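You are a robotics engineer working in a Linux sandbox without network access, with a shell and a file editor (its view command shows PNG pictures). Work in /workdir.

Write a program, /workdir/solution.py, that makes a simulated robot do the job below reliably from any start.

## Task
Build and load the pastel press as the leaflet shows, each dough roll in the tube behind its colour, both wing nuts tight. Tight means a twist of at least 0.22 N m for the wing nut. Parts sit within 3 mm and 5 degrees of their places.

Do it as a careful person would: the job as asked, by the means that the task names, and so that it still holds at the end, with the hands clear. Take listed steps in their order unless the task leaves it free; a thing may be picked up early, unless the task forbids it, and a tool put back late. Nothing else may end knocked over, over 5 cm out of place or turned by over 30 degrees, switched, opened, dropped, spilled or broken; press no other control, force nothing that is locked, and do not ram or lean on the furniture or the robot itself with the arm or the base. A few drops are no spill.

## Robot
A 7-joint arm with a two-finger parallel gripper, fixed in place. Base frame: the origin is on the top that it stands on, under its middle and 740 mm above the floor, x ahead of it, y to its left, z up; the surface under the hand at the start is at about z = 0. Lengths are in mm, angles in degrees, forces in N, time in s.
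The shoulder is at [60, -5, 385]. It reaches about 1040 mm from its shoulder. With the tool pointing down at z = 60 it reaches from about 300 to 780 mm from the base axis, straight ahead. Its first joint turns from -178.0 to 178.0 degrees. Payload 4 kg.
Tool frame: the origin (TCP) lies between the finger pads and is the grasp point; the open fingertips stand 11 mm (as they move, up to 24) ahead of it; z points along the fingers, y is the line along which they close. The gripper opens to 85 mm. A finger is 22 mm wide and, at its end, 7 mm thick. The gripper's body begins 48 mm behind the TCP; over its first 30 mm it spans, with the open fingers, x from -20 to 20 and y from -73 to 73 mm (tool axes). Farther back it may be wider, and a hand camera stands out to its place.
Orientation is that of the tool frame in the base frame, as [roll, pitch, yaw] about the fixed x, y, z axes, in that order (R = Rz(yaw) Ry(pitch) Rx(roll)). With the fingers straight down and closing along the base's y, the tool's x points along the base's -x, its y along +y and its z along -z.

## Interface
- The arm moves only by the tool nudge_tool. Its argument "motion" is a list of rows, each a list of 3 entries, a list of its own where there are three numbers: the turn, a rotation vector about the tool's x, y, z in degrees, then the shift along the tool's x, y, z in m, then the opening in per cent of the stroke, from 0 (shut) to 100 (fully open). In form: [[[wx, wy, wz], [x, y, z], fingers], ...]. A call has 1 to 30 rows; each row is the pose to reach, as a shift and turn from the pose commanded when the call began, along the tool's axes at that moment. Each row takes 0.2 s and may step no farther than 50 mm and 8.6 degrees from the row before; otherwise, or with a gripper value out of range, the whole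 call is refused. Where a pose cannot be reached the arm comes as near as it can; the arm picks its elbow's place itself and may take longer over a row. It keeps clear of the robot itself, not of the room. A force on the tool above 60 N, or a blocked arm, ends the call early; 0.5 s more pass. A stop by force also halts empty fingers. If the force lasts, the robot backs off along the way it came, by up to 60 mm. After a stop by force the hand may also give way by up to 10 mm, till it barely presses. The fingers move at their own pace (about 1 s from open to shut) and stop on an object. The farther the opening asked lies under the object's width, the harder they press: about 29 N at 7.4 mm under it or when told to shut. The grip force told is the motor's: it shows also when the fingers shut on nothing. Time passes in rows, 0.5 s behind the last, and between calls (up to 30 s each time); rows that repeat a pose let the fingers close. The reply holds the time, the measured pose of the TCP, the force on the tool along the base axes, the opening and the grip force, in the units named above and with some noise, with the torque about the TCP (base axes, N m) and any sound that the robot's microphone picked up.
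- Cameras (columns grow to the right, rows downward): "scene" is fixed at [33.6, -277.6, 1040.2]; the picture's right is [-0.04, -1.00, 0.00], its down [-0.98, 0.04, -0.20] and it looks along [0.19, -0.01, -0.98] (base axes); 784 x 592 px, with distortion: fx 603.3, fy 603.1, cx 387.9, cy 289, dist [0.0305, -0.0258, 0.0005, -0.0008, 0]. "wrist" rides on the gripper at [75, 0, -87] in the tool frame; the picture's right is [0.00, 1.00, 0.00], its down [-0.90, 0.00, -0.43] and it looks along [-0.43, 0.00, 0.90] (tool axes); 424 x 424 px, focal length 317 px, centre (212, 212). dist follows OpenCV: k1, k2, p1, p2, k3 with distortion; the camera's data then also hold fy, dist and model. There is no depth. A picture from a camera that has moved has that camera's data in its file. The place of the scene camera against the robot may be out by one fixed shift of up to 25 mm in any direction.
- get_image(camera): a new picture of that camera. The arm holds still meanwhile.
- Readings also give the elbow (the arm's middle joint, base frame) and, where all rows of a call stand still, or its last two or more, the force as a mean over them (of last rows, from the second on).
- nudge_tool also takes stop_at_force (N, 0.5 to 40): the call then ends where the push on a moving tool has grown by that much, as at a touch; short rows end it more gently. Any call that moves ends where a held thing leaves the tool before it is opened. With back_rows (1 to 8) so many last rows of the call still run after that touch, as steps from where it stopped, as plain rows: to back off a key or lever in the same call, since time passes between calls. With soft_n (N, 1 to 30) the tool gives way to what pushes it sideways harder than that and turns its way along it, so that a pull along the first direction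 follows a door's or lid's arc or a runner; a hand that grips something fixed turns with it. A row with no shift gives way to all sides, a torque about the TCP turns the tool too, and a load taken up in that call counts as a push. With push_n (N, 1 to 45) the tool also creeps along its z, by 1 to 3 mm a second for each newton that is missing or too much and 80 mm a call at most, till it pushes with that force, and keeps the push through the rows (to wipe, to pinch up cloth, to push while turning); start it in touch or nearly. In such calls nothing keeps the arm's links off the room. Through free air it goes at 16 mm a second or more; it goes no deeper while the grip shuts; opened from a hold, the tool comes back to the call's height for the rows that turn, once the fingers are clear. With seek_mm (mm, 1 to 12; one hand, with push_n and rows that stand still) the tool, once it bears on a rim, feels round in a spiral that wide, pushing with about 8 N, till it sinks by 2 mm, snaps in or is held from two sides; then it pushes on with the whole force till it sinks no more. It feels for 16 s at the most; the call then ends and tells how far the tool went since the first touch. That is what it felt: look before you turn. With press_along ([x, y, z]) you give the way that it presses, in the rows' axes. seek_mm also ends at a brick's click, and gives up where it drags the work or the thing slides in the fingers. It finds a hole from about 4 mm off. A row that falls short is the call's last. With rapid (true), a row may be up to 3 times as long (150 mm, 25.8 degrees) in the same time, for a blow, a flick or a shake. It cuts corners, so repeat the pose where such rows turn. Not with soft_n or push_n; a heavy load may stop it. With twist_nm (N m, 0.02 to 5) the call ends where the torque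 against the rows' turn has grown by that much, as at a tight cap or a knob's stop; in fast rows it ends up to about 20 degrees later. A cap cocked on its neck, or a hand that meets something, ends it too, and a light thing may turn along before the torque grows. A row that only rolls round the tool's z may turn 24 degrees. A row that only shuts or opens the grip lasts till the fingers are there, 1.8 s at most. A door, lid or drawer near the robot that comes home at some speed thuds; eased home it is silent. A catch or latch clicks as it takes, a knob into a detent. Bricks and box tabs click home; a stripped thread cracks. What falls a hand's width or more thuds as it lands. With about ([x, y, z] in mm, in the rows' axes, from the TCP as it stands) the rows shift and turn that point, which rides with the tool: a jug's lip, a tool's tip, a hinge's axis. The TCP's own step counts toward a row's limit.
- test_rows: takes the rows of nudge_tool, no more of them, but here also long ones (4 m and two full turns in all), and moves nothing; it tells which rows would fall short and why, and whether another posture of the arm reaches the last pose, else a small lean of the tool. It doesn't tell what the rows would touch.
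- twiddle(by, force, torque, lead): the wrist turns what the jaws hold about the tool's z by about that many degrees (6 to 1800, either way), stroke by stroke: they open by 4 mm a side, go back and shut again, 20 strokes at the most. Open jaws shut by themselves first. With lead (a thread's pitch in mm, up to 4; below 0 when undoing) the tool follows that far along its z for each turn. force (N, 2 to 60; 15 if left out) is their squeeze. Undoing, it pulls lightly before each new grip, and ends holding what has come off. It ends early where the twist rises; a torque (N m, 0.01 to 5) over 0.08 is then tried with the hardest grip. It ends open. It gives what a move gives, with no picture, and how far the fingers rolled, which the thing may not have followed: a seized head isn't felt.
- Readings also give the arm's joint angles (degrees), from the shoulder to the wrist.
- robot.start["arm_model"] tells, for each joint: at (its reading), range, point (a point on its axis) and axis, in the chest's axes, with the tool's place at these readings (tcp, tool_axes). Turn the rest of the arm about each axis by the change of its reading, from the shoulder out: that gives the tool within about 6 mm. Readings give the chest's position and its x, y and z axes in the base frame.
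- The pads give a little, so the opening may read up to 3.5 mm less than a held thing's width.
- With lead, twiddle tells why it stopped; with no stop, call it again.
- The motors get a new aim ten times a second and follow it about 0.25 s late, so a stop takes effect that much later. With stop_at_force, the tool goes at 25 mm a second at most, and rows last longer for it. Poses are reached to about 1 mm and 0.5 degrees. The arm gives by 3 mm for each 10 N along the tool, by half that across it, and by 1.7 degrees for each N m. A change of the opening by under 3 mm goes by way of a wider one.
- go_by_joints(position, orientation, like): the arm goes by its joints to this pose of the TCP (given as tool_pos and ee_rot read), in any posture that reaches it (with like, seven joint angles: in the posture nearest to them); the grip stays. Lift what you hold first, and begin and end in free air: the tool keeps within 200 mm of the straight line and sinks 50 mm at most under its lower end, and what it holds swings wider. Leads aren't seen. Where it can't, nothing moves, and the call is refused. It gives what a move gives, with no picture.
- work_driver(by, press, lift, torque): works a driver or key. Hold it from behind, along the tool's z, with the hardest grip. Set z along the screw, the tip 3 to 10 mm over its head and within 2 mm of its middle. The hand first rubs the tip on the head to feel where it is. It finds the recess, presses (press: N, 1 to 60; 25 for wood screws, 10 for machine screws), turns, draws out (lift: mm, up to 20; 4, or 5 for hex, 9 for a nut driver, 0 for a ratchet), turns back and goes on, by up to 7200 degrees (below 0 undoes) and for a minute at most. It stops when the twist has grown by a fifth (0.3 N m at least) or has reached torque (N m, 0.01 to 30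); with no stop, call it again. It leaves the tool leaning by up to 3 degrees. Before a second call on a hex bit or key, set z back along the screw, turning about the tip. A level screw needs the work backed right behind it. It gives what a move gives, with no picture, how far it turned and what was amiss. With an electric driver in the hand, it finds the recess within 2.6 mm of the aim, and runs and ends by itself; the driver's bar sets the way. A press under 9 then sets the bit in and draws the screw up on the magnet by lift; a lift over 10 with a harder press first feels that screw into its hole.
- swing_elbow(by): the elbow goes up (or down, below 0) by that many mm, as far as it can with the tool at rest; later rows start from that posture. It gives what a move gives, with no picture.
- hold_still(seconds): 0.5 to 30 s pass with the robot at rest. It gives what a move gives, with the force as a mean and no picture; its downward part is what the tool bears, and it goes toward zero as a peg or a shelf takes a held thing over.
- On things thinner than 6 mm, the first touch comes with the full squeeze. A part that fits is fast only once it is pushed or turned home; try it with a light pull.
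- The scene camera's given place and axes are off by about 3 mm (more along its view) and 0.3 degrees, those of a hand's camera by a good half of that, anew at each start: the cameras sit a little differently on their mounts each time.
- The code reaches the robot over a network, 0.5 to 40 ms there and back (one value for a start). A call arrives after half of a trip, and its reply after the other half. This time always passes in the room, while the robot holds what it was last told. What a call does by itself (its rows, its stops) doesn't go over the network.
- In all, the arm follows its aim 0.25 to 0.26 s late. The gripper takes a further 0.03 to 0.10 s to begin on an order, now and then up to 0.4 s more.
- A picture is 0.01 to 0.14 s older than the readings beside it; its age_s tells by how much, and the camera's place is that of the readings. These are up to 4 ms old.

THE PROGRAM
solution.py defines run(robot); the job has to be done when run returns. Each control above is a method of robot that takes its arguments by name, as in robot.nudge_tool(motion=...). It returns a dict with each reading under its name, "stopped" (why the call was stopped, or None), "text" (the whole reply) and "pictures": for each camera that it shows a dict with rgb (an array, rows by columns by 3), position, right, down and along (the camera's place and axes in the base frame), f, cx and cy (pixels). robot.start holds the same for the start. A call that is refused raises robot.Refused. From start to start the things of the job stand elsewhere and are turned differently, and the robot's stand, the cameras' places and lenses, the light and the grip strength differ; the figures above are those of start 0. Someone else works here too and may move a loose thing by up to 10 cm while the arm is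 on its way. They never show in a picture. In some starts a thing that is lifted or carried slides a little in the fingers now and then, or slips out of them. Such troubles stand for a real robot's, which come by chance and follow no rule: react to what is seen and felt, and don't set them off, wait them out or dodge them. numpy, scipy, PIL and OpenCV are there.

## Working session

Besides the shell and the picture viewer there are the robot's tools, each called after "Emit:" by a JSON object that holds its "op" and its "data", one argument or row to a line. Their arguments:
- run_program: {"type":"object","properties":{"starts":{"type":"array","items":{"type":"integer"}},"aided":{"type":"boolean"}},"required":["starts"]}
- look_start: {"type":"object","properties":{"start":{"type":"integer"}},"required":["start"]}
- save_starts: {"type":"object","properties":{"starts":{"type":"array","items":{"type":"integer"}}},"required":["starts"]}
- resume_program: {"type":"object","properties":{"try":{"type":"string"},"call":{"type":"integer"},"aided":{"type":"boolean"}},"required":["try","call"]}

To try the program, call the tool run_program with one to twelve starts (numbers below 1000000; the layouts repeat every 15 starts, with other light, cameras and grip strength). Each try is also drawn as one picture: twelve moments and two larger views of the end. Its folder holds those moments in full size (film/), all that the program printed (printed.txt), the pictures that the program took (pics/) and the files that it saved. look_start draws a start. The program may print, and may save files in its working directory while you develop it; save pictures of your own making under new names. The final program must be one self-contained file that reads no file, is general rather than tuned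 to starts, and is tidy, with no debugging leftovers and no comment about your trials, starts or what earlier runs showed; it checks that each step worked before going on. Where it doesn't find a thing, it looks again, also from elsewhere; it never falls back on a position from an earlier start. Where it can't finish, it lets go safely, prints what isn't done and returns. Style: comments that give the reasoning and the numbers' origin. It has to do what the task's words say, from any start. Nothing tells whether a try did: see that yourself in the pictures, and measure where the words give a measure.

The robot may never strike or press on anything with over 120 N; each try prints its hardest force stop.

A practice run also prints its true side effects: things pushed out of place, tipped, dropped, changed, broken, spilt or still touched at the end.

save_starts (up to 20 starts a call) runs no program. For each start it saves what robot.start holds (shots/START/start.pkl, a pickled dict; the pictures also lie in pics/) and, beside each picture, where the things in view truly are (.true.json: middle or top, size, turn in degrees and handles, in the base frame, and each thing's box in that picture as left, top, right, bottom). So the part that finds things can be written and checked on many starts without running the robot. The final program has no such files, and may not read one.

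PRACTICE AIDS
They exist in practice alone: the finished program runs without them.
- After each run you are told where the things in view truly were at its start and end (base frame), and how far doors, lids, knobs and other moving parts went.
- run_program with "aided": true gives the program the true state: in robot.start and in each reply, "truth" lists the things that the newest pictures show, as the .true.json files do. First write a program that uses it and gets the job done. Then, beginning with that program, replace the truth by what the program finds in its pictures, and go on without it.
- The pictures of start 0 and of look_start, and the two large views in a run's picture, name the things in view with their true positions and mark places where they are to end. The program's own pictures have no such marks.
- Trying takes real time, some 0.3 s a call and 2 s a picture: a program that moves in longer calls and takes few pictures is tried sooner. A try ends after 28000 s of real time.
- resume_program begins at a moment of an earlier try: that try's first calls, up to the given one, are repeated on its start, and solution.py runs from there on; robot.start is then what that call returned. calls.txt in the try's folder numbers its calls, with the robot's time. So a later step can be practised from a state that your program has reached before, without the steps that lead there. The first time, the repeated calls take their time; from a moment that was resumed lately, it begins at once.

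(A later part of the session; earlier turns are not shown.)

```bash
cd /workdir && cat src/40_kinematics* src/50_arm* src/55_room*
```

```text
# ---------------------------------------------------------------------------
# The arm's geometry, for judging poses and ways before they are tried.
# ---------------------------------------------------------------------------

class Kinematics:
    """The arm with its elbow straight up (third joint at 0), which has a closed-form solution."""

    def __init__(self, model, chest):
        self.range = np.array(model["range"], float)
        points, axes = np.array(model["point"]) + chest, unit(np.array(model["axis"]))
        tool = pose(np.array(model["tcp"]) + chest, np.array(model["tool_axes"]).T)
        # Turn every joint back to 0, where the arm stands straight up.
        T, upright = np.eye(4), []
        for point, axis, reading in zip(points, axes, model["at"]):
            upright.append(apply(T, point))
            T = T @ pose(point) @ turn(axis, -reading) @ pose(-point)
        tool = T @ tool
        self.shoulder = np.array([*upright[0][:2], upright[1][2]])
        self.upper_arm = upright[3][2] - upright[1][2]
        self.forearm = upright[5][2] - upright[3][2]
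        self.hand = tool[2, 3] - upright[5][2]
        self.sideways = upright[5][1] - upright[0][1]
        self.flange = turn(Z, heading(tool[:3, 0]))

    def joints(self, T):
        """Joint angles for a tool pose, or None where the arm is too short or too long for it."""
        shape = self.shape(T)
        if shape is None:
            return None
        bearing, pitch, elbow, ahead, aside, twist = shape
        fifth, sixth = self.wrist(ahead, aside)
        return np.array([bearing, pitch, 0, elbow, fifth, sixth, twist - fifth])

    @staticmethod
    def wrist(ahead, aside):
        """The fifth and sixth joints for a bend of the wrist."""
        way, bend = heading((ahead, aside)), math.hypot(ahead, aside)
        if abs(way) > 115:
            way, bend = way - math.copysign(180, way), -bend
        # A slight bend to the side is made by swinging the elbow, not by whirling the fifth joint.
        return way * min(abs(bend) / 20, 1), bend

    def shape(self, T):
        """The angles of shoulder and elbow, the wrist's bend ahead and aside, and its twist.

        Unlike the joints, these change smoothly where the wrist is straight.
        """
        x, y, z = (T[:3, 3] - self.hand * T[:3, 2] - self.shoulder).tolist()
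        out = math.sqrt(max(x * x + y * y - self.sideways ** 2, 1.0))
        a, b = self.upper_arm, self.forearm
        cosine = (out * out + z * z - a * a - b * b) / (2 * a * b)
        if abs(cosine) >= 1:
            return None
        elbow = math.acos(cosine)
        pitch = math.atan2(out, z) - math.atan2(b * math.sin(elbow), a + b * cosine)
        bearing = math.atan2(y, x) - math.atan2(self.sideways, out)
        c, s, C, S = math.cos(bearing), math.sin(bearing), math.cos(pitch + elbow), math.sin(pitch + elbow)
        forearm = np.array([[C * c, C * s, -S], [-s, c, 0], [S * c, S * s, C]])
        R = (forearm @ T[:3, :3] @ self.flange[:3, :3].T).tolist()
        sine = math.hypot(R[0][2], R[1][2]) + 1e-9
        scale = heading((R[2][2], sine)) / sine
        ahead, aside = R[0][2] * scale, -R[1][2] * scale
        fifth = self.wrist(ahead, aside)[0]
        last = (heading((R[0][0] + R[1][1], R[0][1] - R[1][0])) - fifth + 180) % 360 - 180
        return [math.degrees(bearing), math.degrees(pitch), math.degrees(elbow), ahead, aside, fifth + last]

    def tool(self, shape):
        bearing, pitch, elbow, ahead, aside, twist = shape
        T = pose(self.shoulder) @ turn(Z, bearing) @ turn(Y, pitch) @ shift(0, self.sideways, self.upper_arm)
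        T = T @ turn(Y, elbow) @ shift(0, 0, self.forearm) @ turn((aside, ahead, 0))
        return T @ turn(Z, -twist) @ shift(0, 0, self.hand) @ self.flange

    def slack(self, T):
        """Degrees left to the nearest joint limit or to a straight elbow; below 0 if none."""
        q = self.joints(T)
        if q is None:
            return -90.0
        # Near full stretch 20 degrees of the elbow are only 11 mm; a folded one gives 5 mm a degree.
        # From 85 degrees on, the elbow has to dodge the stand's pole, which uses up range of the last joint.
        dodge = max(q[0] - 85, 0)
        return min(150 + q[0], 0.4 * (135 - q[0]), q[3] - 20, 3 * (self.range[3, 1] - 2 - q[3]),
                   self.range[5, 1] - 6 - abs(q[5]), self.range[6, 1] - 8 - abs(q[6]) - 2 * dodge)

    def centred(self, T):
        """The tool's pose rolled so that the last joint is in the middle of its range."""
        joints = self.joints(T)
        return T if joints is None else T @ turn(Z, joints[6])


# ---------------------------------------------------------------------------
# Moving: poses in the base frame are turned into rows for the robot.
# ---------------------------------------------------------------------------

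class Trouble(Exception):
    """A step did not work out; it may be tried again."""


def straight(A, B, step=25.0):
    """Poses from A (left out) to B, that many mm and at most 8 degrees apart."""
    move, rotation = difference(A, B)
    n = int(max(np.linalg.norm(move) / step, np.linalg.norm(rotation) / 8) + 0.999) or 1
    return [A @ pose(move * k / n) @ turn(rotation, k / n) for k in range(1, n + 1)]


class Arm:
    """The robot, with its newest readings."""

    def __init__(self, robot):
        self.robot = robot
        start = robot.start
        self.kinematics = Kinematics(start["arm_model"], np.array(start["chest position"]))
        self.lens = View(start["pictures"]["wrist"])
        self.correction = np.eye(4)     # of the hand camera's given pose
        self.cast = 0.0                 # of its colours
        # The tool's reading lies a fixed fraction of a mm off the frame of the camera's poses.
        self.offset = self.lens.tool[:3, 3] - start["tool_pos"]
        self.read(start)
        self.asked = min(self.opening, STROKE)
        self.aim = self.T               # where the motors' present order takes a free tool
        self.axes = self.T[:3, :3]      # of that order itself, along which the rows count

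    def read(self, reply):
        axes = Rotation.from_euler("xyz", reply["ee_rot"], degrees=True).as_matrix()
        self.T = pose(reply["tool_pos"] + self.offset, axes)
        self.opening = reply["grip_width"]
        self.force = np.array(reply.get("mean force", reply["contact_force"]))
        self.torque = np.array(reply["wrist_torque"])
        self.joints = np.array(reply["joint angles"])
        self.stopped = reply["stopped"]

    def nudge(self, rows, **options):
        """One call of rows (turn, shift in mm), with the fingers left as they were asked."""
        motion = [[list(map(float, rotation)), [float(v) / 1000 for v in move], 100 * self.asked / STROKE]
                  for rotation, move in rows]
        try:
            self.read(self.robot.nudge_tool(motion=motion, **options))
        except self.robot.Refused as refusal:
            raise Trouble(f"a move was refused: {refusal}") from refusal

    def call(self, poses, **options):
        """One call through the poses. True if the last one was reached."""
        self.nudge([(difference(self.aim, T)[1], (T - self.aim)[:3, 3] @ self.axes) for T in poses], **options)
        return self.arrive(poses[-1], self.axes @ self.aim[:3, :3].T @ poses[-1][:3, :3])

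    def arrive(self, goal, axes):
        miss, twist = (np.linalg.norm(v) for v in difference(goal, self.T))
        if self.stopped or miss > 6 or twist > 3:
            self.aim, self.axes = self.T, self.T[:3, :3]
            return False
        # A move ends with a steady error and a fresh one of about 0.4 mm. Taking over less than
        # half of each small miss learns the first without chasing the second.
        self.aim, self.axes = between(goal, self.T, 0.4 if miss < 1.8 else 0.8), axes
        return True

    def yield_to(self, rows, **options):
        """A call in which something holds the tool, so that a miss says nothing about the arm."""
        self.nudge(rows, **options)
        self.aim, self.axes = self.T, self.T[:3, :3]

    def roll(self, degrees, step, **options):
        """Rolls the tool about its z by up to 180 degrees, that many a row; gives how far it came."""
        before, n = self.T, int(abs(degrees) / step + 0.999)
        self.yield_to([(degrees * min(k / n, 1) * Z, 0 * Z) for k in range(1, n + 3)], **options)
        return (difference(before, self.T)[1][2] - degrees / 2 + 180) % 360 - 180 + degrees / 2

    def by_joints(self, T):
        """Goes to T in the posture that the ways are planned with; rows let the elbow drift."""
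        angles = Rotation.from_matrix(T[:3, :3]).as_euler("xyz", degrees=True)
        self.read(self.robot.go_by_joints(position=list(T[:3, 3] - self.offset), orientation=list(angles),
                                          like=list(self.kinematics.joints(T))))
        return self.arrive(T, T[:3, :3])

    def follow(self, poses, **options):
        """Goes through any number of poses and comes to rest; False if stopped on the way."""
        while poses:
            # Taking over a miss must not make the first row too long, and a turn vector ends at 180.
            poses = straight(self.aim, poses[0], 48) + poses[1:]
            n = 1
            while n < min(len(poses), 28) and np.linalg.norm(difference(self.aim, poses[n])[1]) < 165:
                n += 1
            # The last row is held, so that the arm is at rest when the readings are taken.
            if not self.call(poses[:n] + [poses[n - 1]] * 2, **options):
                return False
            poses = poses[n:]
        return True

    def line(self, T, step=25.0, **options):
        return self.follow(straight(self.aim, T, step), **options)

    def set_fingers(self, opening):
        opens, self.asked = opening > self.opening, float(np.clip(opening, 0, STROKE))
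        self.nudge([(0 * Z, 0 * Z)] * 2)
        if opens:
            self.aim = pose(self.T[:3, 3], self.aim[:3, :3])     # the tool is free now

    def picture(self, camera="wrist"):
        view = View(self.robot.get_image(camera=camera)["pictures"][camera])
        if camera == "wrist":
            view.T = view.given @ self.correction
            view.remove_cast(self.cast)
            view.hand = hand_in_view(view.tool, self.opening)
        return view


# ---------------------------------------------------------------------------
# The room: what stands where, whether the hand fits, and ways from pose to pose.
# ---------------------------------------------------------------------------

SAFE_LEVEL = BOARD_TOP + STUD_TOP + 25    # over the studs, wherever the press may have been put

# The robot's own stand: plate, pedestal, pole with its flange, and the arm's column.
STAND = [box((-95, 122), (-133, 217), (67, 101)), cylinder(113, (0, 67)),
         cylinder(45, (100, 1500), -58, 170), cylinder(50, (100, 440), 60, 0)]
TABLE = box((-3000, 3000), (-3000, 3000), (-100, 0))
# In the board's frame. Till they are seen, leaflets are taken to lean back from 50 mm behind it all along.
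WALL = box((-1500, 1500), (345, 500), (0, 1500))
LEAFLETS = box((-1500, 1500), (0, 340), (-250, 0)).moved(shift(0, 165, 0) @ turn(X, 53))


def clustered(points, spare):
    """The points and their spare room in bunches of 12 neighbours, with a ball round each bunch."""
    bunches, pending = [], [np.arange(len(points))]
    while pending:
        members = pending.pop()
        if len(members) <= 12:
            bunches.append(np.resize(members, 12))
        else:
            order = members[np.argsort(points[members, np.ptp(points[members], axis=0).argmax()])]
            pending += np.split(order, [12 * -(-len(order) // 24)])
    points, spare = points[bunches], spare[bunches]
    middles = points.mean(1)
    return points, spare, middles, (np.linalg.norm(points - middles[:, None], axis=2) + spare).max(1)


@lru_cache(maxsize=None)
def hand_bunches(opening):
    fingers = np.vstack([s.surface(4.5) for s in finger_solids(opening)])
    body = np.vstack([s.surface(10.0 if s.half[2] < 50 else 25.0) for s in body_solids(opening)])
    # The body's measures are less sure than the fingers', and its points lie farther apart: 4 mm spare.
    return clustered(np.vstack([fingers, body]), np.r_[np.zeros(len(fingers)), np.full(len(body), 4.0)])


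@lru_cache(maxsize=None)
def part_bunches(model):
    return clustered(model.surface, np.zeros(len(model.surface)))


class Load:
    """The hand at one opening and what it holds, as bunches of points in the tool frame."""

    def __init__(self, opening, thing=None, grip=None):
        self.thing, bunches = thing, hand_bunches(round(opening))
        if thing is not None:
            points, spare, middles, radii = part_bunches(thing.model)
            carried = apply(inverse(grip), points), spare, apply(inverse(grip), middles), radii
            bunches = map(np.concatenate, zip(bunches, carried))
        self.points, self.spare, self.middles, self.radii = bunches

    def lowest(self, T):
        return (self.points.reshape(-1, 3) @ T[2, :3]).min() + T[2, 3]


class Room:
    def __init__(self, kinematics):
        self.kinematics = kinematics
        self.fixed = STAND + [TABLE]
        self.things = []
        self.board = self.rack = self.clutter = None
        self.press = []         # the base, and the parts that have been put on it

    def set_board(self, T):
        """Begins an empty room round a board at T."""
        self.board, self.rack = Thing(BOARD, T), Thing(RACK, T @ RACK_PLACE)
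        self.things, self.press = [self.board, self.rack], []
        self.fixed = STAND + [TABLE, WALL.moved(T), LEAFLETS.moved(T)]

    def add(self, thing):
        self.things.append(thing)
        if thing.model is BASE:
            self.press = [thing]

    def forget(self, thing):
        self.things = [t for t in self.things if t is not thing]
        self.press = [t for t in self.press if t is not thing]

    def loose(self):
        return [t for t in self.things if t not in (self.board, self.rack, *self.press)]

    def set_clutter(self, clutter):
        self.clutter = clutter
        self.fixed[-1] = clutter

    def move_press(self, T):
        motion = T @ inverse(self.press[0].T)
        for thing in self.press:
            thing.T = motion @ thing.T

    def levels(self, points, *but):
        """The height of what lies under each point, be it the table or a flat part."""
        heights = np.zeros(len(points))
        for thing in self.things:
            if thing not in but and thing.model.radius > 40:
                slab = thing.solids()[0]
                x, y, z = (slab.T[:3, i] for i in range(3))
                top = slab.T[:3, 3] + z * np.sign(z[2]) * slab.half[2]
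                level = top[2] - (points - top)[:, :2] @ z[:2] / z[2]
                on = np.c_[points[:, :2], level] - top
                over = (np.abs(on @ x) < slab.half[0]) & (np.abs(on @ y) < slab.half[1])
                heights = np.where(over, np.maximum(heights, level), heights)
        return heights

    def in_rack(self, thing):
        """Whether the thing stands in one of the rack's holes, which go right through."""
        if abs(thing.T[2, 2]) < 0.9 or thing.model.name not in RACK_ROWS:
            return False
        x, y, _ = np.abs(apply(inverse(self.rack.T), thing.middle))
        return np.hypot(np.abs(x - np.array(RACK_COLUMNS)).min(), min(y, abs(y - RACK_ROWS["tube"]))) < 6

    def rack_top(self, thing):
        return self.rack.solids() if self.in_rack(thing) else []

    def solids(self, *but):
        return [s for t in self.things if t not in but for s in t.solids()]

    def gaps(self, poses, load, but, reach):
        """The room between the load at these poses and each solid that comes within reach of it."""
        poses = np.array(poses)
        axes, places = poses[:, :3, :3].transpose(0, 2, 1), poses[:, None, :3, 3]
        middles = load.middles @ axes + places
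        flat = np.ascontiguousarray(middles.reshape(-1, 3).T)
        low, high, radii = flat.min(1), flat.max(1), np.tile(load.radii, len(poses))
        for solid in self.fixed + self.solids(load.thing, *but):
            middle = solid.T[:3, 3]
            outside = np.maximum(np.maximum(low - middle, middle - high), 0)
            if math.sqrt(outside @ outside) < solid.radius + reach + 30:
                i, k = np.divmod(np.flatnonzero(solid.distance(flat.T) - radii < reach), len(load.radii))
                if len(i):
                    points = load.points[k] @ axes[i] + places[i]
                    yield (solid.distance(points.reshape(-1, 3)) - load.spare[k].ravel()).min()

    def gap(self, T, load, *but):
        """The room round the load, up to 10 mm."""
        return min([10, *self.gaps([T], load, but, 10)])

    def clear(self, poses, load, margin, *but):
        return all(gap >= margin for gap in self.gaps(poses, load, but, margin))

    def free(self, poses, load, margin, *but, slack=0):
        return all(self.kinematics.slack(T) > slack for T in poses) and self.clear(poses, load, margin, *but)

    def swing(self, A, B, step):
        """Poses from A to B with the joints turning evenly, which keeps them within their limits."""
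        a, b = self.kinematics.shape(A), self.kinematics.shape(B)
        if a is None or b is None:
            return straight(A, B, step)
        fine = [self.kinematics.tool(q) for q in np.linspace(a, b, 12)]
        longest = max(max(np.linalg.norm(move) / step, np.linalg.norm(rotation) / 7.5)
                      for move, rotation in map(difference, fine, fine[1:]))
        return [self.kinematics.tool(q) for q in np.linspace(a, b, int(11 * longest) + 2)[1:]]

    def way_up(self, T, load, level=SAFE_LEVEL):
        """Corners of a way from T to where the load is over that level, or None."""
        rise = level - load.lowest(T)
        if rise <= 0:
            return [T]
        # A pose that is already too near something, or a limit, may be left in any way that is no worse.
        margin, slack = min(self.gap(T, load), 8) - 1, min(self.kinematics.slack(T) - 1, 0)
        outward = heading(T[:3, 3] - self.kinematics.shoulder)
        # Straight up; else slanting, as close to the shoulder or far from it; else out from under
        # something first.
        for level_first, aside in ((0, 0), (0, 50), (0, 110), (1, 40), (1, 90), (1, 150)):
            for bearing in (0, 180, 45, -45, 90, -90, 135, -135)[:8 if aside else 1]:
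                side = pose(apply(turn(Z, outward + bearing), aside * X))
                corners = [T] + [side @ T] * level_first + [shift(0, 0, rise) @ side @ T]
                legs = (straight(A, B, 14) for A, B in zip(corners, corners[1:]))
                if (self.free(corners[-1:], load, 10, slack=slack)
                        and all(self.free(leg, load, margin, slack=slack) for leg in legs)):
                    return corners
        return None

    def way_across(self, A, B, load):
        """Corners of a way between two high poses, or None."""
        routes, a, b = [[A, B]], self.kinematics.shape(A), self.kinematics.shape(B)
        if a and b:
            # A wide swing may graze the wall or the stand's pole: then the arm is drawn in on the way.
            drawn_in = self.kinematics.tool([(a[0] + b[0]) / 2, 10, 100, 70, 0, (a[5] + b[5]) / 2])
            C, D = (self.kinematics.tool([0.75 * q[0], *q[1:]]) for q in (a, b))
            routes += [[A, drawn_in, B], [A, C, drawn_in, B], [A, drawn_in, D, B]]
        margin = min(self.gap(A, load) - 1, 8)
        for corners in routes:
            if all(self.clear(self.swing(C, D, 25), load, margin) for C, D in zip(corners, corners[1:])):
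                return corners
        return None

    def way(self, A, B, load, step):
        """Poses from A to B that keep the load clear of everything, or None."""
        if difference(A, B)[0] @ difference(A, B)[0] < 150 ** 2 or min(load.lowest(A), load.lowest(B)) > SAFE_LEVEL:
            direct = self.swing(A, B, 20)
            if self.clear(direct, load, 12):
                return self.swing(A, B, step)
        for level in SAFE_LEVEL + np.array([0, 60, 120]):
            up, down = self.way_up(A, load, level), self.way_up(B, load, level)
            across = up and down and self.way_across(up[-1], down[-1], load)
            if across:
                # The arm cuts corners by what it lags, a row or two, so each corner is held.
                poses = [P for C, D in zip(up, up[1:]) for P in straight(C, D, 25) + [D]]
                poses += [P for C, D in zip(across, across[1:]) for P in self.swing(C, D, step) + [D]]
                return poses + [P for C, D in zip(down[::-1], down[-2::-1]) for P in straight(C, D, 25) + [D]]
        return None
```

```bash
cd /workdir && cat src/60_finding* src/62_clutter*
```

```text
# ---------------------------------------------------------------------------
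# Finding: colours tell where a part may be, and its edges tell whether it is.
# ---------------------------------------------------------------------------

COLOURS = {BASE: ("green",), SLAB: ("white",), BLOCK: ("walnut",), BAR: ("steel",),
           TUBE: ("brass",), ROLL: DOUGH, RAM: ("black",), NUT: ("steel",)}
NUT_TOP = np.vstack([circle(0, 0, NUT_HEIGHT, r, 3)[0] for r in (7, 10)]
                    + [line((12 * side, 0, 20), (22 * side, 0, 22), 1)[0] for side in (-1, 1)])
LABEL = box((-80, 80), (-9.5, 9.5), (-1, 1))    # the strip with the colour chips


def stance(model, rotation):
    """The pose in which the part, turned like that, rests on z = 0 with its middle over the origin."""
    T = rotation @ pose(-model.middle)
    return shift(0, 0, -apply(T, model.surface)[:, 2].min()) @ T


# The ways a part can rest, each with the turn about the vertical after which it looks the same.
# A ram lies on its head's rim and its stem's end, 3.5 mm lower over 26 mm: 7.7 degrees.
STANCES = {model: [(stance(model, np.eye(4)), 0 if model.is_round else 180)] for model in COLOURS}
STANCES[TUBE].append((stance(TUBE, turn(Y, 90)), 180))
STANCES[ROLL].append((stance(ROLL, turn(Y, 90)), 180))
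STANCES[RAM] += [(stance(RAM, turn(Y, 180)), 0), (stance(RAM, turn(Y, 82.3)), 360)]


def colours_of(thing):
    return (thing.colour,) if thing.colour else COLOURS[thing.model]


class Map:
    """A level grid of places, for pooling what several views show."""

    def __init__(self, T, x, y, step):
        self.T, self.step = T, step
        u, v = np.meshgrid(np.arange(*x, step), np.arange(*y, step))
        self.places = apply(T, np.dstack([u, v, 0 * u]))

    def cells(self, points):
        """Row and column of the places nearest to the points."""
        corner = apply(inverse(self.T), self.places[0, 0])
        return np.round((apply(inverse(self.T), points) - corner)[..., 1::-1] / self.step).astype(int)

    def holds(self, point):
        cell = self.cells(point)
        return (cell >= 0).all() and (cell < self.places.shape[:2]).all()

    def pool(self, views, hidden, colours, z):
        """The mean likeness at that height over the views, and where any of them sees it.

        Views agree on a place only if it is in the thing, so this is about its cross-section.
        """
        total, count = np.zeros((2,) + self.places.shape[:2], np.float32)
        for view, mask in zip(views, hidden):
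            pixels = view.project(self.places + z * Z)
            seen = view.inside(pixels) & (view.sample(pixels, mask) == 0)
            total += seen * view.sample(pixels, view.likeness(colours))
            count += seen
        return total / np.maximum(count, 1), count > 0

    def match(self, layers, yaws, count):
        """The best places and yaws for a pattern: [(picture, solid, weight in it, weight round it)]."""
        reach = int((max(np.linalg.norm(s.T[:2, 3]) + np.hypot(*s.half[:2]) for _, s, _, _ in layers) + 15) / self.step)
        u, v = np.meshgrid(*[np.arange(-reach, reach + 1) * self.step] * 2)
        best, turned = np.zeros((2,) + self.places.shape[:2])
        for yaw in yaws:
            score = 0
            for picture, solid, inside, around in layers:
                grid = apply(turn(Z, -yaw), np.dstack([u, v, 0 * u])) + solid.T[2, 3] * Z
                distance = solid.distance(grid)
                inner, ring = distance < 0, (distance > 3) & (distance < 15)
                kernel = inside * inner / inner.sum() + around * ring / ring.sum()
                score += cv2.filter2D(picture, -1, kernel.astype(np.float32), borderType=cv2.BORDER_CONSTANT)
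            best, turned = np.maximum(best, score), np.where(score > best, yaw, turned)
        peaks = np.argwhere((best == ndimage.maximum_filter(best, int(20 / self.step) | 1)) & (best > 0.15))
        peaks = sorted(map(tuple, peaks), key=lambda i: -best[i])[:count]
        return [flat_pose(*self.places[i][:2], 0, heading(self.T[:3, 0]) + turned[i]) for i in peaks]


def find_board(views):
    """The pose of the wooden board on the green table, or None."""
    grid = Map(np.eye(4), (-700, 1100), (-1000, 1000), 8)
    hidden = [view.cover(view.hand + STAND) for view in views]
    wood, green = (grid.pool(views, hidden, colours, BOARD_TOP)[0] for colours in (WOODS, ("green",)))
    found = []
    # The floor is of wood too, but has no green round it. What is hidden counts neither way.
    for T in grid.match([(wood, BOARD.solids[0], 0.7, -1), (green, BOARD.solids[0], -0.3, 0.5)], range(0, 180, 2), 5):
        T = fit(views, BOARD, T, (15, 15, 0.01, 0.01, 0.01, 2), STAND, (12, 8, 5, 3, 2, 1.5))
        inner, outer = (apply(T, BOARD.points * (1 + s / 380, 1 + s / 115, 1)) for s in (-8, 8))
        borders = [v.sample(v.project(inner), v.likeness(WOODS)) * v.sample(v.project(outer), v.likeness(("green",)))
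                   * v.sees(outer) for v in views]
        found.append((np.max(borders, 0).mean(), T))
    share, T = max(found, key=lambda entry: entry[0], default=(0, None))
    if share < 0.4:
        return None
    # Its y is to point away from the robot, to the leaflets.
    return T if apply(inverse(T), (0, 0, 0))[1] < 0 else T @ turn(Z, 180)


def colour_match(views, thing, others):
    """How well the part's colour fills its outline and stays within it, up to 1."""
    fill, spill = [], []
    for view in views:
        own = view.cover(thing.solids())
        if own.any():
            likeness = view.likeness(colours_of(thing))
            pixels = np.argwhere(cv2.erode(own, np.ones((3, 3))))
            pixels = pixels[::len(pixels) // 600 + 1]
            far = view.eye + 2000 * view.ray(pixels[:, ::-1])
            front = np.max([solid.crossing(far, view.eye) for solid in thing.solids()], 0)
            fill.append(likeness[tuple(pixels[view.sees(far + front[:, None] * (view.eye - far), others)].T)])
            ring = cv2.dilate(own, np.ones((13, 13))) > cv2.dilate(own, np.ones((5, 5)))
            ring &= cv2.dilate(view.cover(view.hand + others), np.ones((3, 3))) == 0
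            # Round a part there is table or wood, unlike round the drawings on the leaflets.
            spill.append(np.maximum(likeness, 0.5 * (1 - view.likeness(GROUND)))[ring])
    if not fill:
        return 0.0
    fill, spill = (np.concatenate(part).sum() / (sum(map(len, part)) + 10) for part in (fill, spill))
    # The base is the table's colour.
    return fill - (0 if thing.model is BASE else spill)


class Finder:
    """Finds parts in views, given what is known of the room."""

    def __init__(self, room):
        self.room = room

    def others(self, thing):
        return STAND + self.room.solids(thing, self.room.board, self.room.rack)

    def facing(self, views, thing):
        """The views that show some of the thing."""
        points = apply(thing.T, thing.model.surface[::7])
        return [v for v in views if v.sees(points, STAND).mean() > 0.25]

    def underside(self, thing):
        """The thing's lowest points, and the levels of what lies under them."""
        points = apply(thing.T, thing.model.surface)
        if thing.model.radius > 40:
            low = points[thing.model.surface[:, 2] < 0.5]
        else:
            low = points[points[:, 2] < points[:, 2].min() + 1.5]
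        return low, np.full(len(low), BOARD_TOP) if self.room.in_rack(thing) else self.room.levels(low, thing)

    def rested(self, thing):
        """The thing's pose set on what lies under it, and how far from that it may be."""
        if thing.is_propped:
            return thing.T, (6, 6, 6, 10, 10, 10)
        low, levels = self.underside(thing)
        if thing.model.radius > 40 and (np.ptp(levels) > 1 or thing.model is BASE):
            return thing.T, (6, 6, 3, 4, 4, 6)
        rest = min((rest for rest, _ in STANCES[thing.model]), key=lambda R: abs(R[2, 2] - thing.T[2, 2]))
        along = thing.T @ inverse(rest)
        T = flat_pose(*thing.middle[:2], np.median(levels), heading(along[:3, 0])) @ rest
        # Only a lying part can well bridge two levels.
        bridging = np.ptp(levels) > 1 and abs(T[2, 2]) < 0.5
        spin = 0.01 if thing.model.is_round and abs(T[2, 2]) > 0.9 else 10     # it can't be seen then
        return T, (6, 6, 3, 8, 8, spin) if bridging else (6, 6, 0.4, 0.05, 0.05, spin)

    def leanings(self, model, seed):
        """The poses in which a long part may rest there: flat, or tipped over an edge under it."""
        low, levels = self.underside(Thing(model, seed))
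        low = np.c_[low[:, :2] - seed[:2, 3], np.ones(len(low))]
        downhill = unit(-(levels - levels.mean()) @ low[:, :2])
        poses = []
        # Its underside is the plane over all these levels that is lowest at its weight, which is
        # tried 8 mm to either side as its place is not sure yet.
        for weight in (-8 * downhill, 8 * downhill):
            gx, gy, z = optimize.linprog([*weight, 1], -low, -levels, bounds=[(-0.5, 0.5)] * 2 + [(0, 99)]).x
            T = pose((*seed[:2, 3], z)) @ turn(np.degrees(np.arctan([gy, -gx, 0]))) @ pose(axes=seed[:3, :3])
            if not poses or np.abs(T - poses[0]).max() > 0.05:
                poses.append(T)
        return poses

    def refine(self, views, thing, reaches=(5, 3, 2, 1.5, 1.5)):
        """Fits the thing to the views; gives how well it then matches them, up to 1."""
        others = self.others(thing)
        for stage in (reaches[:-2], reaches[-2:]):
            T, spread = self.rested(thing)
            if len(views) == 1:
                spread = np.minimum(spread, (6, 6, 1, 0.3, 0.3, 10))    # one view tells little of height and tilt
            thing.T = fit(views, thing.model, T, spread, others + self.room.rack_top(thing), stage)
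        return self.score(views, thing)

    def score(self, views, thing):
        others = self.others(thing)
        edges = support(views, thing.model, thing.T, others + self.room.rack_top(thing))[0]
        return edges * np.sqrt(max(colour_match(views, thing, others), 0))

    def seeds(self, views, model, colours, grid, count):
        """Rough level poses where these colours lie in the model's shape."""
        hidden = [cv2.dilate(v.cover(v.hand + self.others(None)), np.ones((5, 5))) for v in views]
        if model is BASE:
            label, chips = (grid.pool(views, hidden, c, PLATE_TOP + 5)[0] for c in (DOUGH, DOUGH[:3]))
            labels = grid.match([(label, LABEL, 0.6, -0.6), (chips, LABEL, 1, -1.5)], range(0, 180, 3), count)
            return [T @ turn(Z, flip) @ shift(0, -CHIP_Y, 0) for T in labels for flip in (0, 180)]
        ground, seen = grid.pool(views, hidden, GROUND, BOARD_TOP)
        if model.radius > 40:
            picture, body = grid.pool(views, hidden, colours, model.size[2])[0], model.solids[0]
            return grid.match([(picture, body, 1, -1), (seen - ground, body, 0, -0.4)], range(0, 180, 3), count)
        # Whichever way a small part rests on the table, board or rack, one of these heights cuts it.
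        picture = np.max([grid.pool(views, hidden, colours, z)[0] for z in (12, 20, 30)], 0)
        disc = cylinder(10, (-1, 1))
        spots = grid.match([(picture, disc, 1, -0.7), (seen - ground, disc, 0, -0.6)], [0], count)
        if model in (TUBE, ROLL):
            holes = [self.room.rack.T @ shift(x, RACK_ROWS[model.name], -BOARD_TOP) for x in RACK_COLUMNS]
            spots += [T for T in holes if grid.holds(T[:3, 3])]
        return spots

    def blots(self, views, model, colour, grid, count):
        """Things of that model and colour, put wherever the views agree on its colour, on the press too."""
        thing, heights = Thing(model, None, colour), np.arange(12, TUBE_TOP + 12, 9)
        hidden = [cv2.dilate(v.cover(v.hand + self.confusing(thing)), np.ones((3, 3))) for v in views]
        layers = np.array([grid.pool(views, hidden, colours_of(thing), z)[0] for z in heights])
        layers[heights > 50] *= np.linalg.norm(grid.places - self.room.press[0].T[:3, 3], axis=2) < 130
        ground, seen = grid.pool(views, hidden, GROUND, BOARD_TOP)
        body, yaws = (model.solids[0], range(0, 180, 6)) if model.radius > 40 else (cylinder(9, (-1, 1)), [0])
        for T in grid.match([(layers.max(0), body, 1, -0.7), (seen - ground, body, 0, -0.6)], yaws, count):
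            row, column = np.maximum(grid.cells(T[:3, 3]) - 2, 0)
            # One view alone agrees with itself at any height; then the lowest is taken.
            z = heights[np.argmax(layers[:, row:row + 5, column:column + 5].mean((1, 2)) - 0.001 * heights)]
            yield Thing(model, shift(0, 0, z) @ T @ pose(-model.middle), colour)

    def confusing(self, thing):
        """The solids whose colours might pass for a fallen thing's: all but the plain ones it may lie on."""
        base = self.room.press[0]
        plain = [t for t in self.room.things if t.model in (BOARD, RACK, BASE, BLOCK) and t.model is not thing.model]
        label = LABEL.moved(base.T @ shift(0, CHIP_Y, PLATE_TOP))
        return STAND + self.room.solids(thing, *plain) + base.solids()[-2:] + [label]

    @staticmethod
    def colour_maps(views, colours, hiding):
        """For each view: 2 where it shows these colours, 0 where it shows the ground, 0.6 where it is hidden."""
        hidden = [cv2.dilate(v.cover(v.hand + hiding), np.ones((3, 3))) for v in views]
        # A part's shaded sides may have lost their colour, but they aren't table or wood either.
        return [np.where(mask, 0.6, v.likeness(colours) + 1 - v.likeness(GROUND)) for v, mask in zip(views, hidden)]

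    def centred(self, views, maps, model, seed, rest, yaws):
        """The pose near the seed at which a small part, resting like that, is fullest of its colour."""
        offsets = np.array([(x, y, 0) for x in range(-14, 15, 2) for y in range(-14, 15, 2)])
        start = self.rested(Thing(model, seed @ rest))[0]
        # A nut's sides mirror what it lies on; only its top looks like steel.
        points = NUT_TOP if model is NUT else model.surface[::len(model.surface) // 90 + 1]
        best = -1, start
        for yaw in yaws:
            T = moved_about(start, seed[:3, 3], np.r_[0, 0, 0, 0, 0, yaw])
            pixels = [v.project(apply(T, points) + offsets[:, None]) for v in views]
            fill = sum(np.where(v.inside(p), v.sample(p, m), 0.6).mean(1) for v, p, m in zip(views, pixels, maps))
            if fill.max() > best[0]:
                best = fill.max(), pose(offsets[fill.argmax()]) @ T
        return best[1]

    def slants(self, views, thing):
        """Rough poses of a thing that may lie any way, the best first: its outlines are slid over its colour."""
        model, middle = thing.model, thing.middle
        offsets, windows = np.array(list(product(range(-20, 21, 2), repeat=3))), []
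        for view, picture in zip(views, self.colour_maps(views, colours_of(thing), self.confusing(thing))):
            centre, scale = view.project(middle), view.focal[0] / np.linalg.norm(middle - view.eye)
            side, wider = (2 * int((model.radius + more) * scale) + 1 for more in (3, 35))
            picture = cv2.getRectSubPix(picture - 0.6, (wider, wider), tuple(centre))
            windows.append((view, tuple(centre), side, picture, view.project(middle + offsets) - centre + wider // 2))
        # A flat part comes down on its face, if not level; only a ram has two different ends.
        steepest, poses = 180 if model is RAM else 90 if model.is_round else 30, []
        for yaw, tilt in product(range(0, 360, 15), range(0, steepest + 1, 15)):
            T, covered = pose(middle) @ turn(Z, yaw) @ turn(Y, tilt) @ pose(-model.middle), 0
            for view, centre, side, picture, pixels in windows:
                outline = view.cover([solid.moved(T) for solid in model.solids]).astype(np.float32)
                covered += view.sample(pixels, cv2.filter2D(picture, -1, cv2.getRectSubPix(outline, (side, side), centre)))
            poses.append((covered.max(), pose(offsets[covered.argmax()]) @ T))
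        return [T for _, T in sorted(poses, key=lambda entry: -entry[0])]

    def refine_freely(self, views, thing):
        """Like refine, but the thing counts as propped if it fits clearly better at some slant."""
        best, tried = (self.refine(views, thing), thing.T, thing.is_propped), []
        for T in self.slants(views, thing):
            length = T[:3, 2 if thing.model.is_round else 0]
            if len(tried) < 8 and all(angle_between(length, other) > 12 for other in tried):
                tried.append(length)
                thing.T, thing.is_propped = T, True
                score = self.refine(views, thing, (7, 5, 3, 2, 1.5, 1.5)) - 0.08
                best = max(best, (score, thing.T, True), key=lambda entry: entry[0])
        score, thing.T, thing.is_propped = best
        return score

    def candidates(self, views, model, colour, grid, count):
        """Things of that model and colour as the views show them, with their scores, the best first."""
        colours, found = colours_of(Thing(model, None, colour)), []
        for seed in self.seeds(views, model, colours, grid, count):
            showing = self.facing(views, Thing(model, seed))
            if not showing:
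                continue
            if model.radius > 40:
                poses = self.leanings(model, seed)
            else:
                maps = self.colour_maps(showing, colours, self.others(None))
                # A lying ram's outline is nearly as full with its ends swapped, so each half turn gives a pose.
                poses = [self.centred(showing, maps, model, seed, rest, range(period or 1)[half:half + 180:12])
                         for rest, period in STANCES[model] for half in range(0, period or 1, 180)]
            things = [Thing(model, T, colour) for T in poses]
            tried = [(self.refine(showing, thing, (7, 5, 3, 2, 1.5, 1.5)), thing) for thing in things]
            score, thing = max(tried, key=lambda entry: entry[0])
            # A chance likeness seldom falls on one of the rack's holes, but an empty one is as black as a ram.
            found.append((score * (1.7 if model is not RAM and self.room.in_rack(thing) else 1), thing))
        return sorted(found, key=lambda entry: -entry[0])


class Clutter:
    """What else stands on the table, such as leaflets and cloths: whatever hides its green in all views."""

    radius = 3000.0

    def __init__(self, views, room):
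        self.T = room.board.T
        self.grid = Map(self.T, (-840, 840), (-600, 350), 6)
        ground = np.zeros(self.grid.places.shape[:2], bool)
        if room.clutter:
            ground |= room.clutter.ground
        for view in views:
            pixels = view.project(self.grid.places)
            known = cv2.dilate(view.cover(STAND + room.solids()), np.ones((7, 7)))
            bare = np.maximum(view.likeness(("green",)), known) * (1 - view.cover(view.hand))
            ground |= view.inside(pixels) & (view.sample(pixels, bare) > 0.5)
        # Green in a leaflet's drawings is no table, and a stain of paint is no obstacle.
        self.ground = ndimage.binary_closing(ndimage.binary_opening(ground, iterations=1), iterations=3)
        y = apply(inverse(self.T), self.grid.places)[..., 1]
        # Behind the board stand leaflets that lean back at 50 degrees, up to 250 mm; a heap of cloth is 70.
        behind = np.cumsum(~self.ground & (y > 135), 0) > 0
        depth = ndimage.maximum_filter1d(np.cumsum(behind, 0) * self.grid.step, 9, axis=1)
        heights = np.maximum(np.minimum(1.35 * depth, 270), 70 * (~self.ground & (y <= 135)))
        # The distance to it from each cell: within each layer first, then through the layers below.
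        beside = np.array([cv2.distanceTransform((heights <= z).astype(np.uint8), cv2.DIST_L2, 5).clip(0, 99)
                           for z in range(0, 330, self.grid.step)])
        layers = [np.hypot(beside[k::-1], np.arange(k + 1.0, dtype=np.float32)[:, None, None]).min(0)
                  for k in range(len(beside))]
        self.clearance = (np.dstack(layers) - 0.5) * self.grid.step

    def distance(self, points):
        cells = np.c_[self.grid.cells(points), np.round(points[:, 2] / self.grid.step).astype(int)]
        return self.clearance[tuple(np.clip(cells, 0, np.array(self.clearance.shape) - 1).T)]

    def doubt(self, thing):
        """Takes back the ground that a thing seemed to hide: aslant, that reaches 60 mm beyond it."""
        self.ground &= np.linalg.norm(self.grid.places - thing.middle, axis=2) > thing.model.radius + 60

    def is_bare(self, points):
        """Whether the table or the board was seen under each point."""
        return self.ground[tuple(np.clip(self.grid.cells(points), 0, np.array(self.ground.shape) - 1).T)]
```

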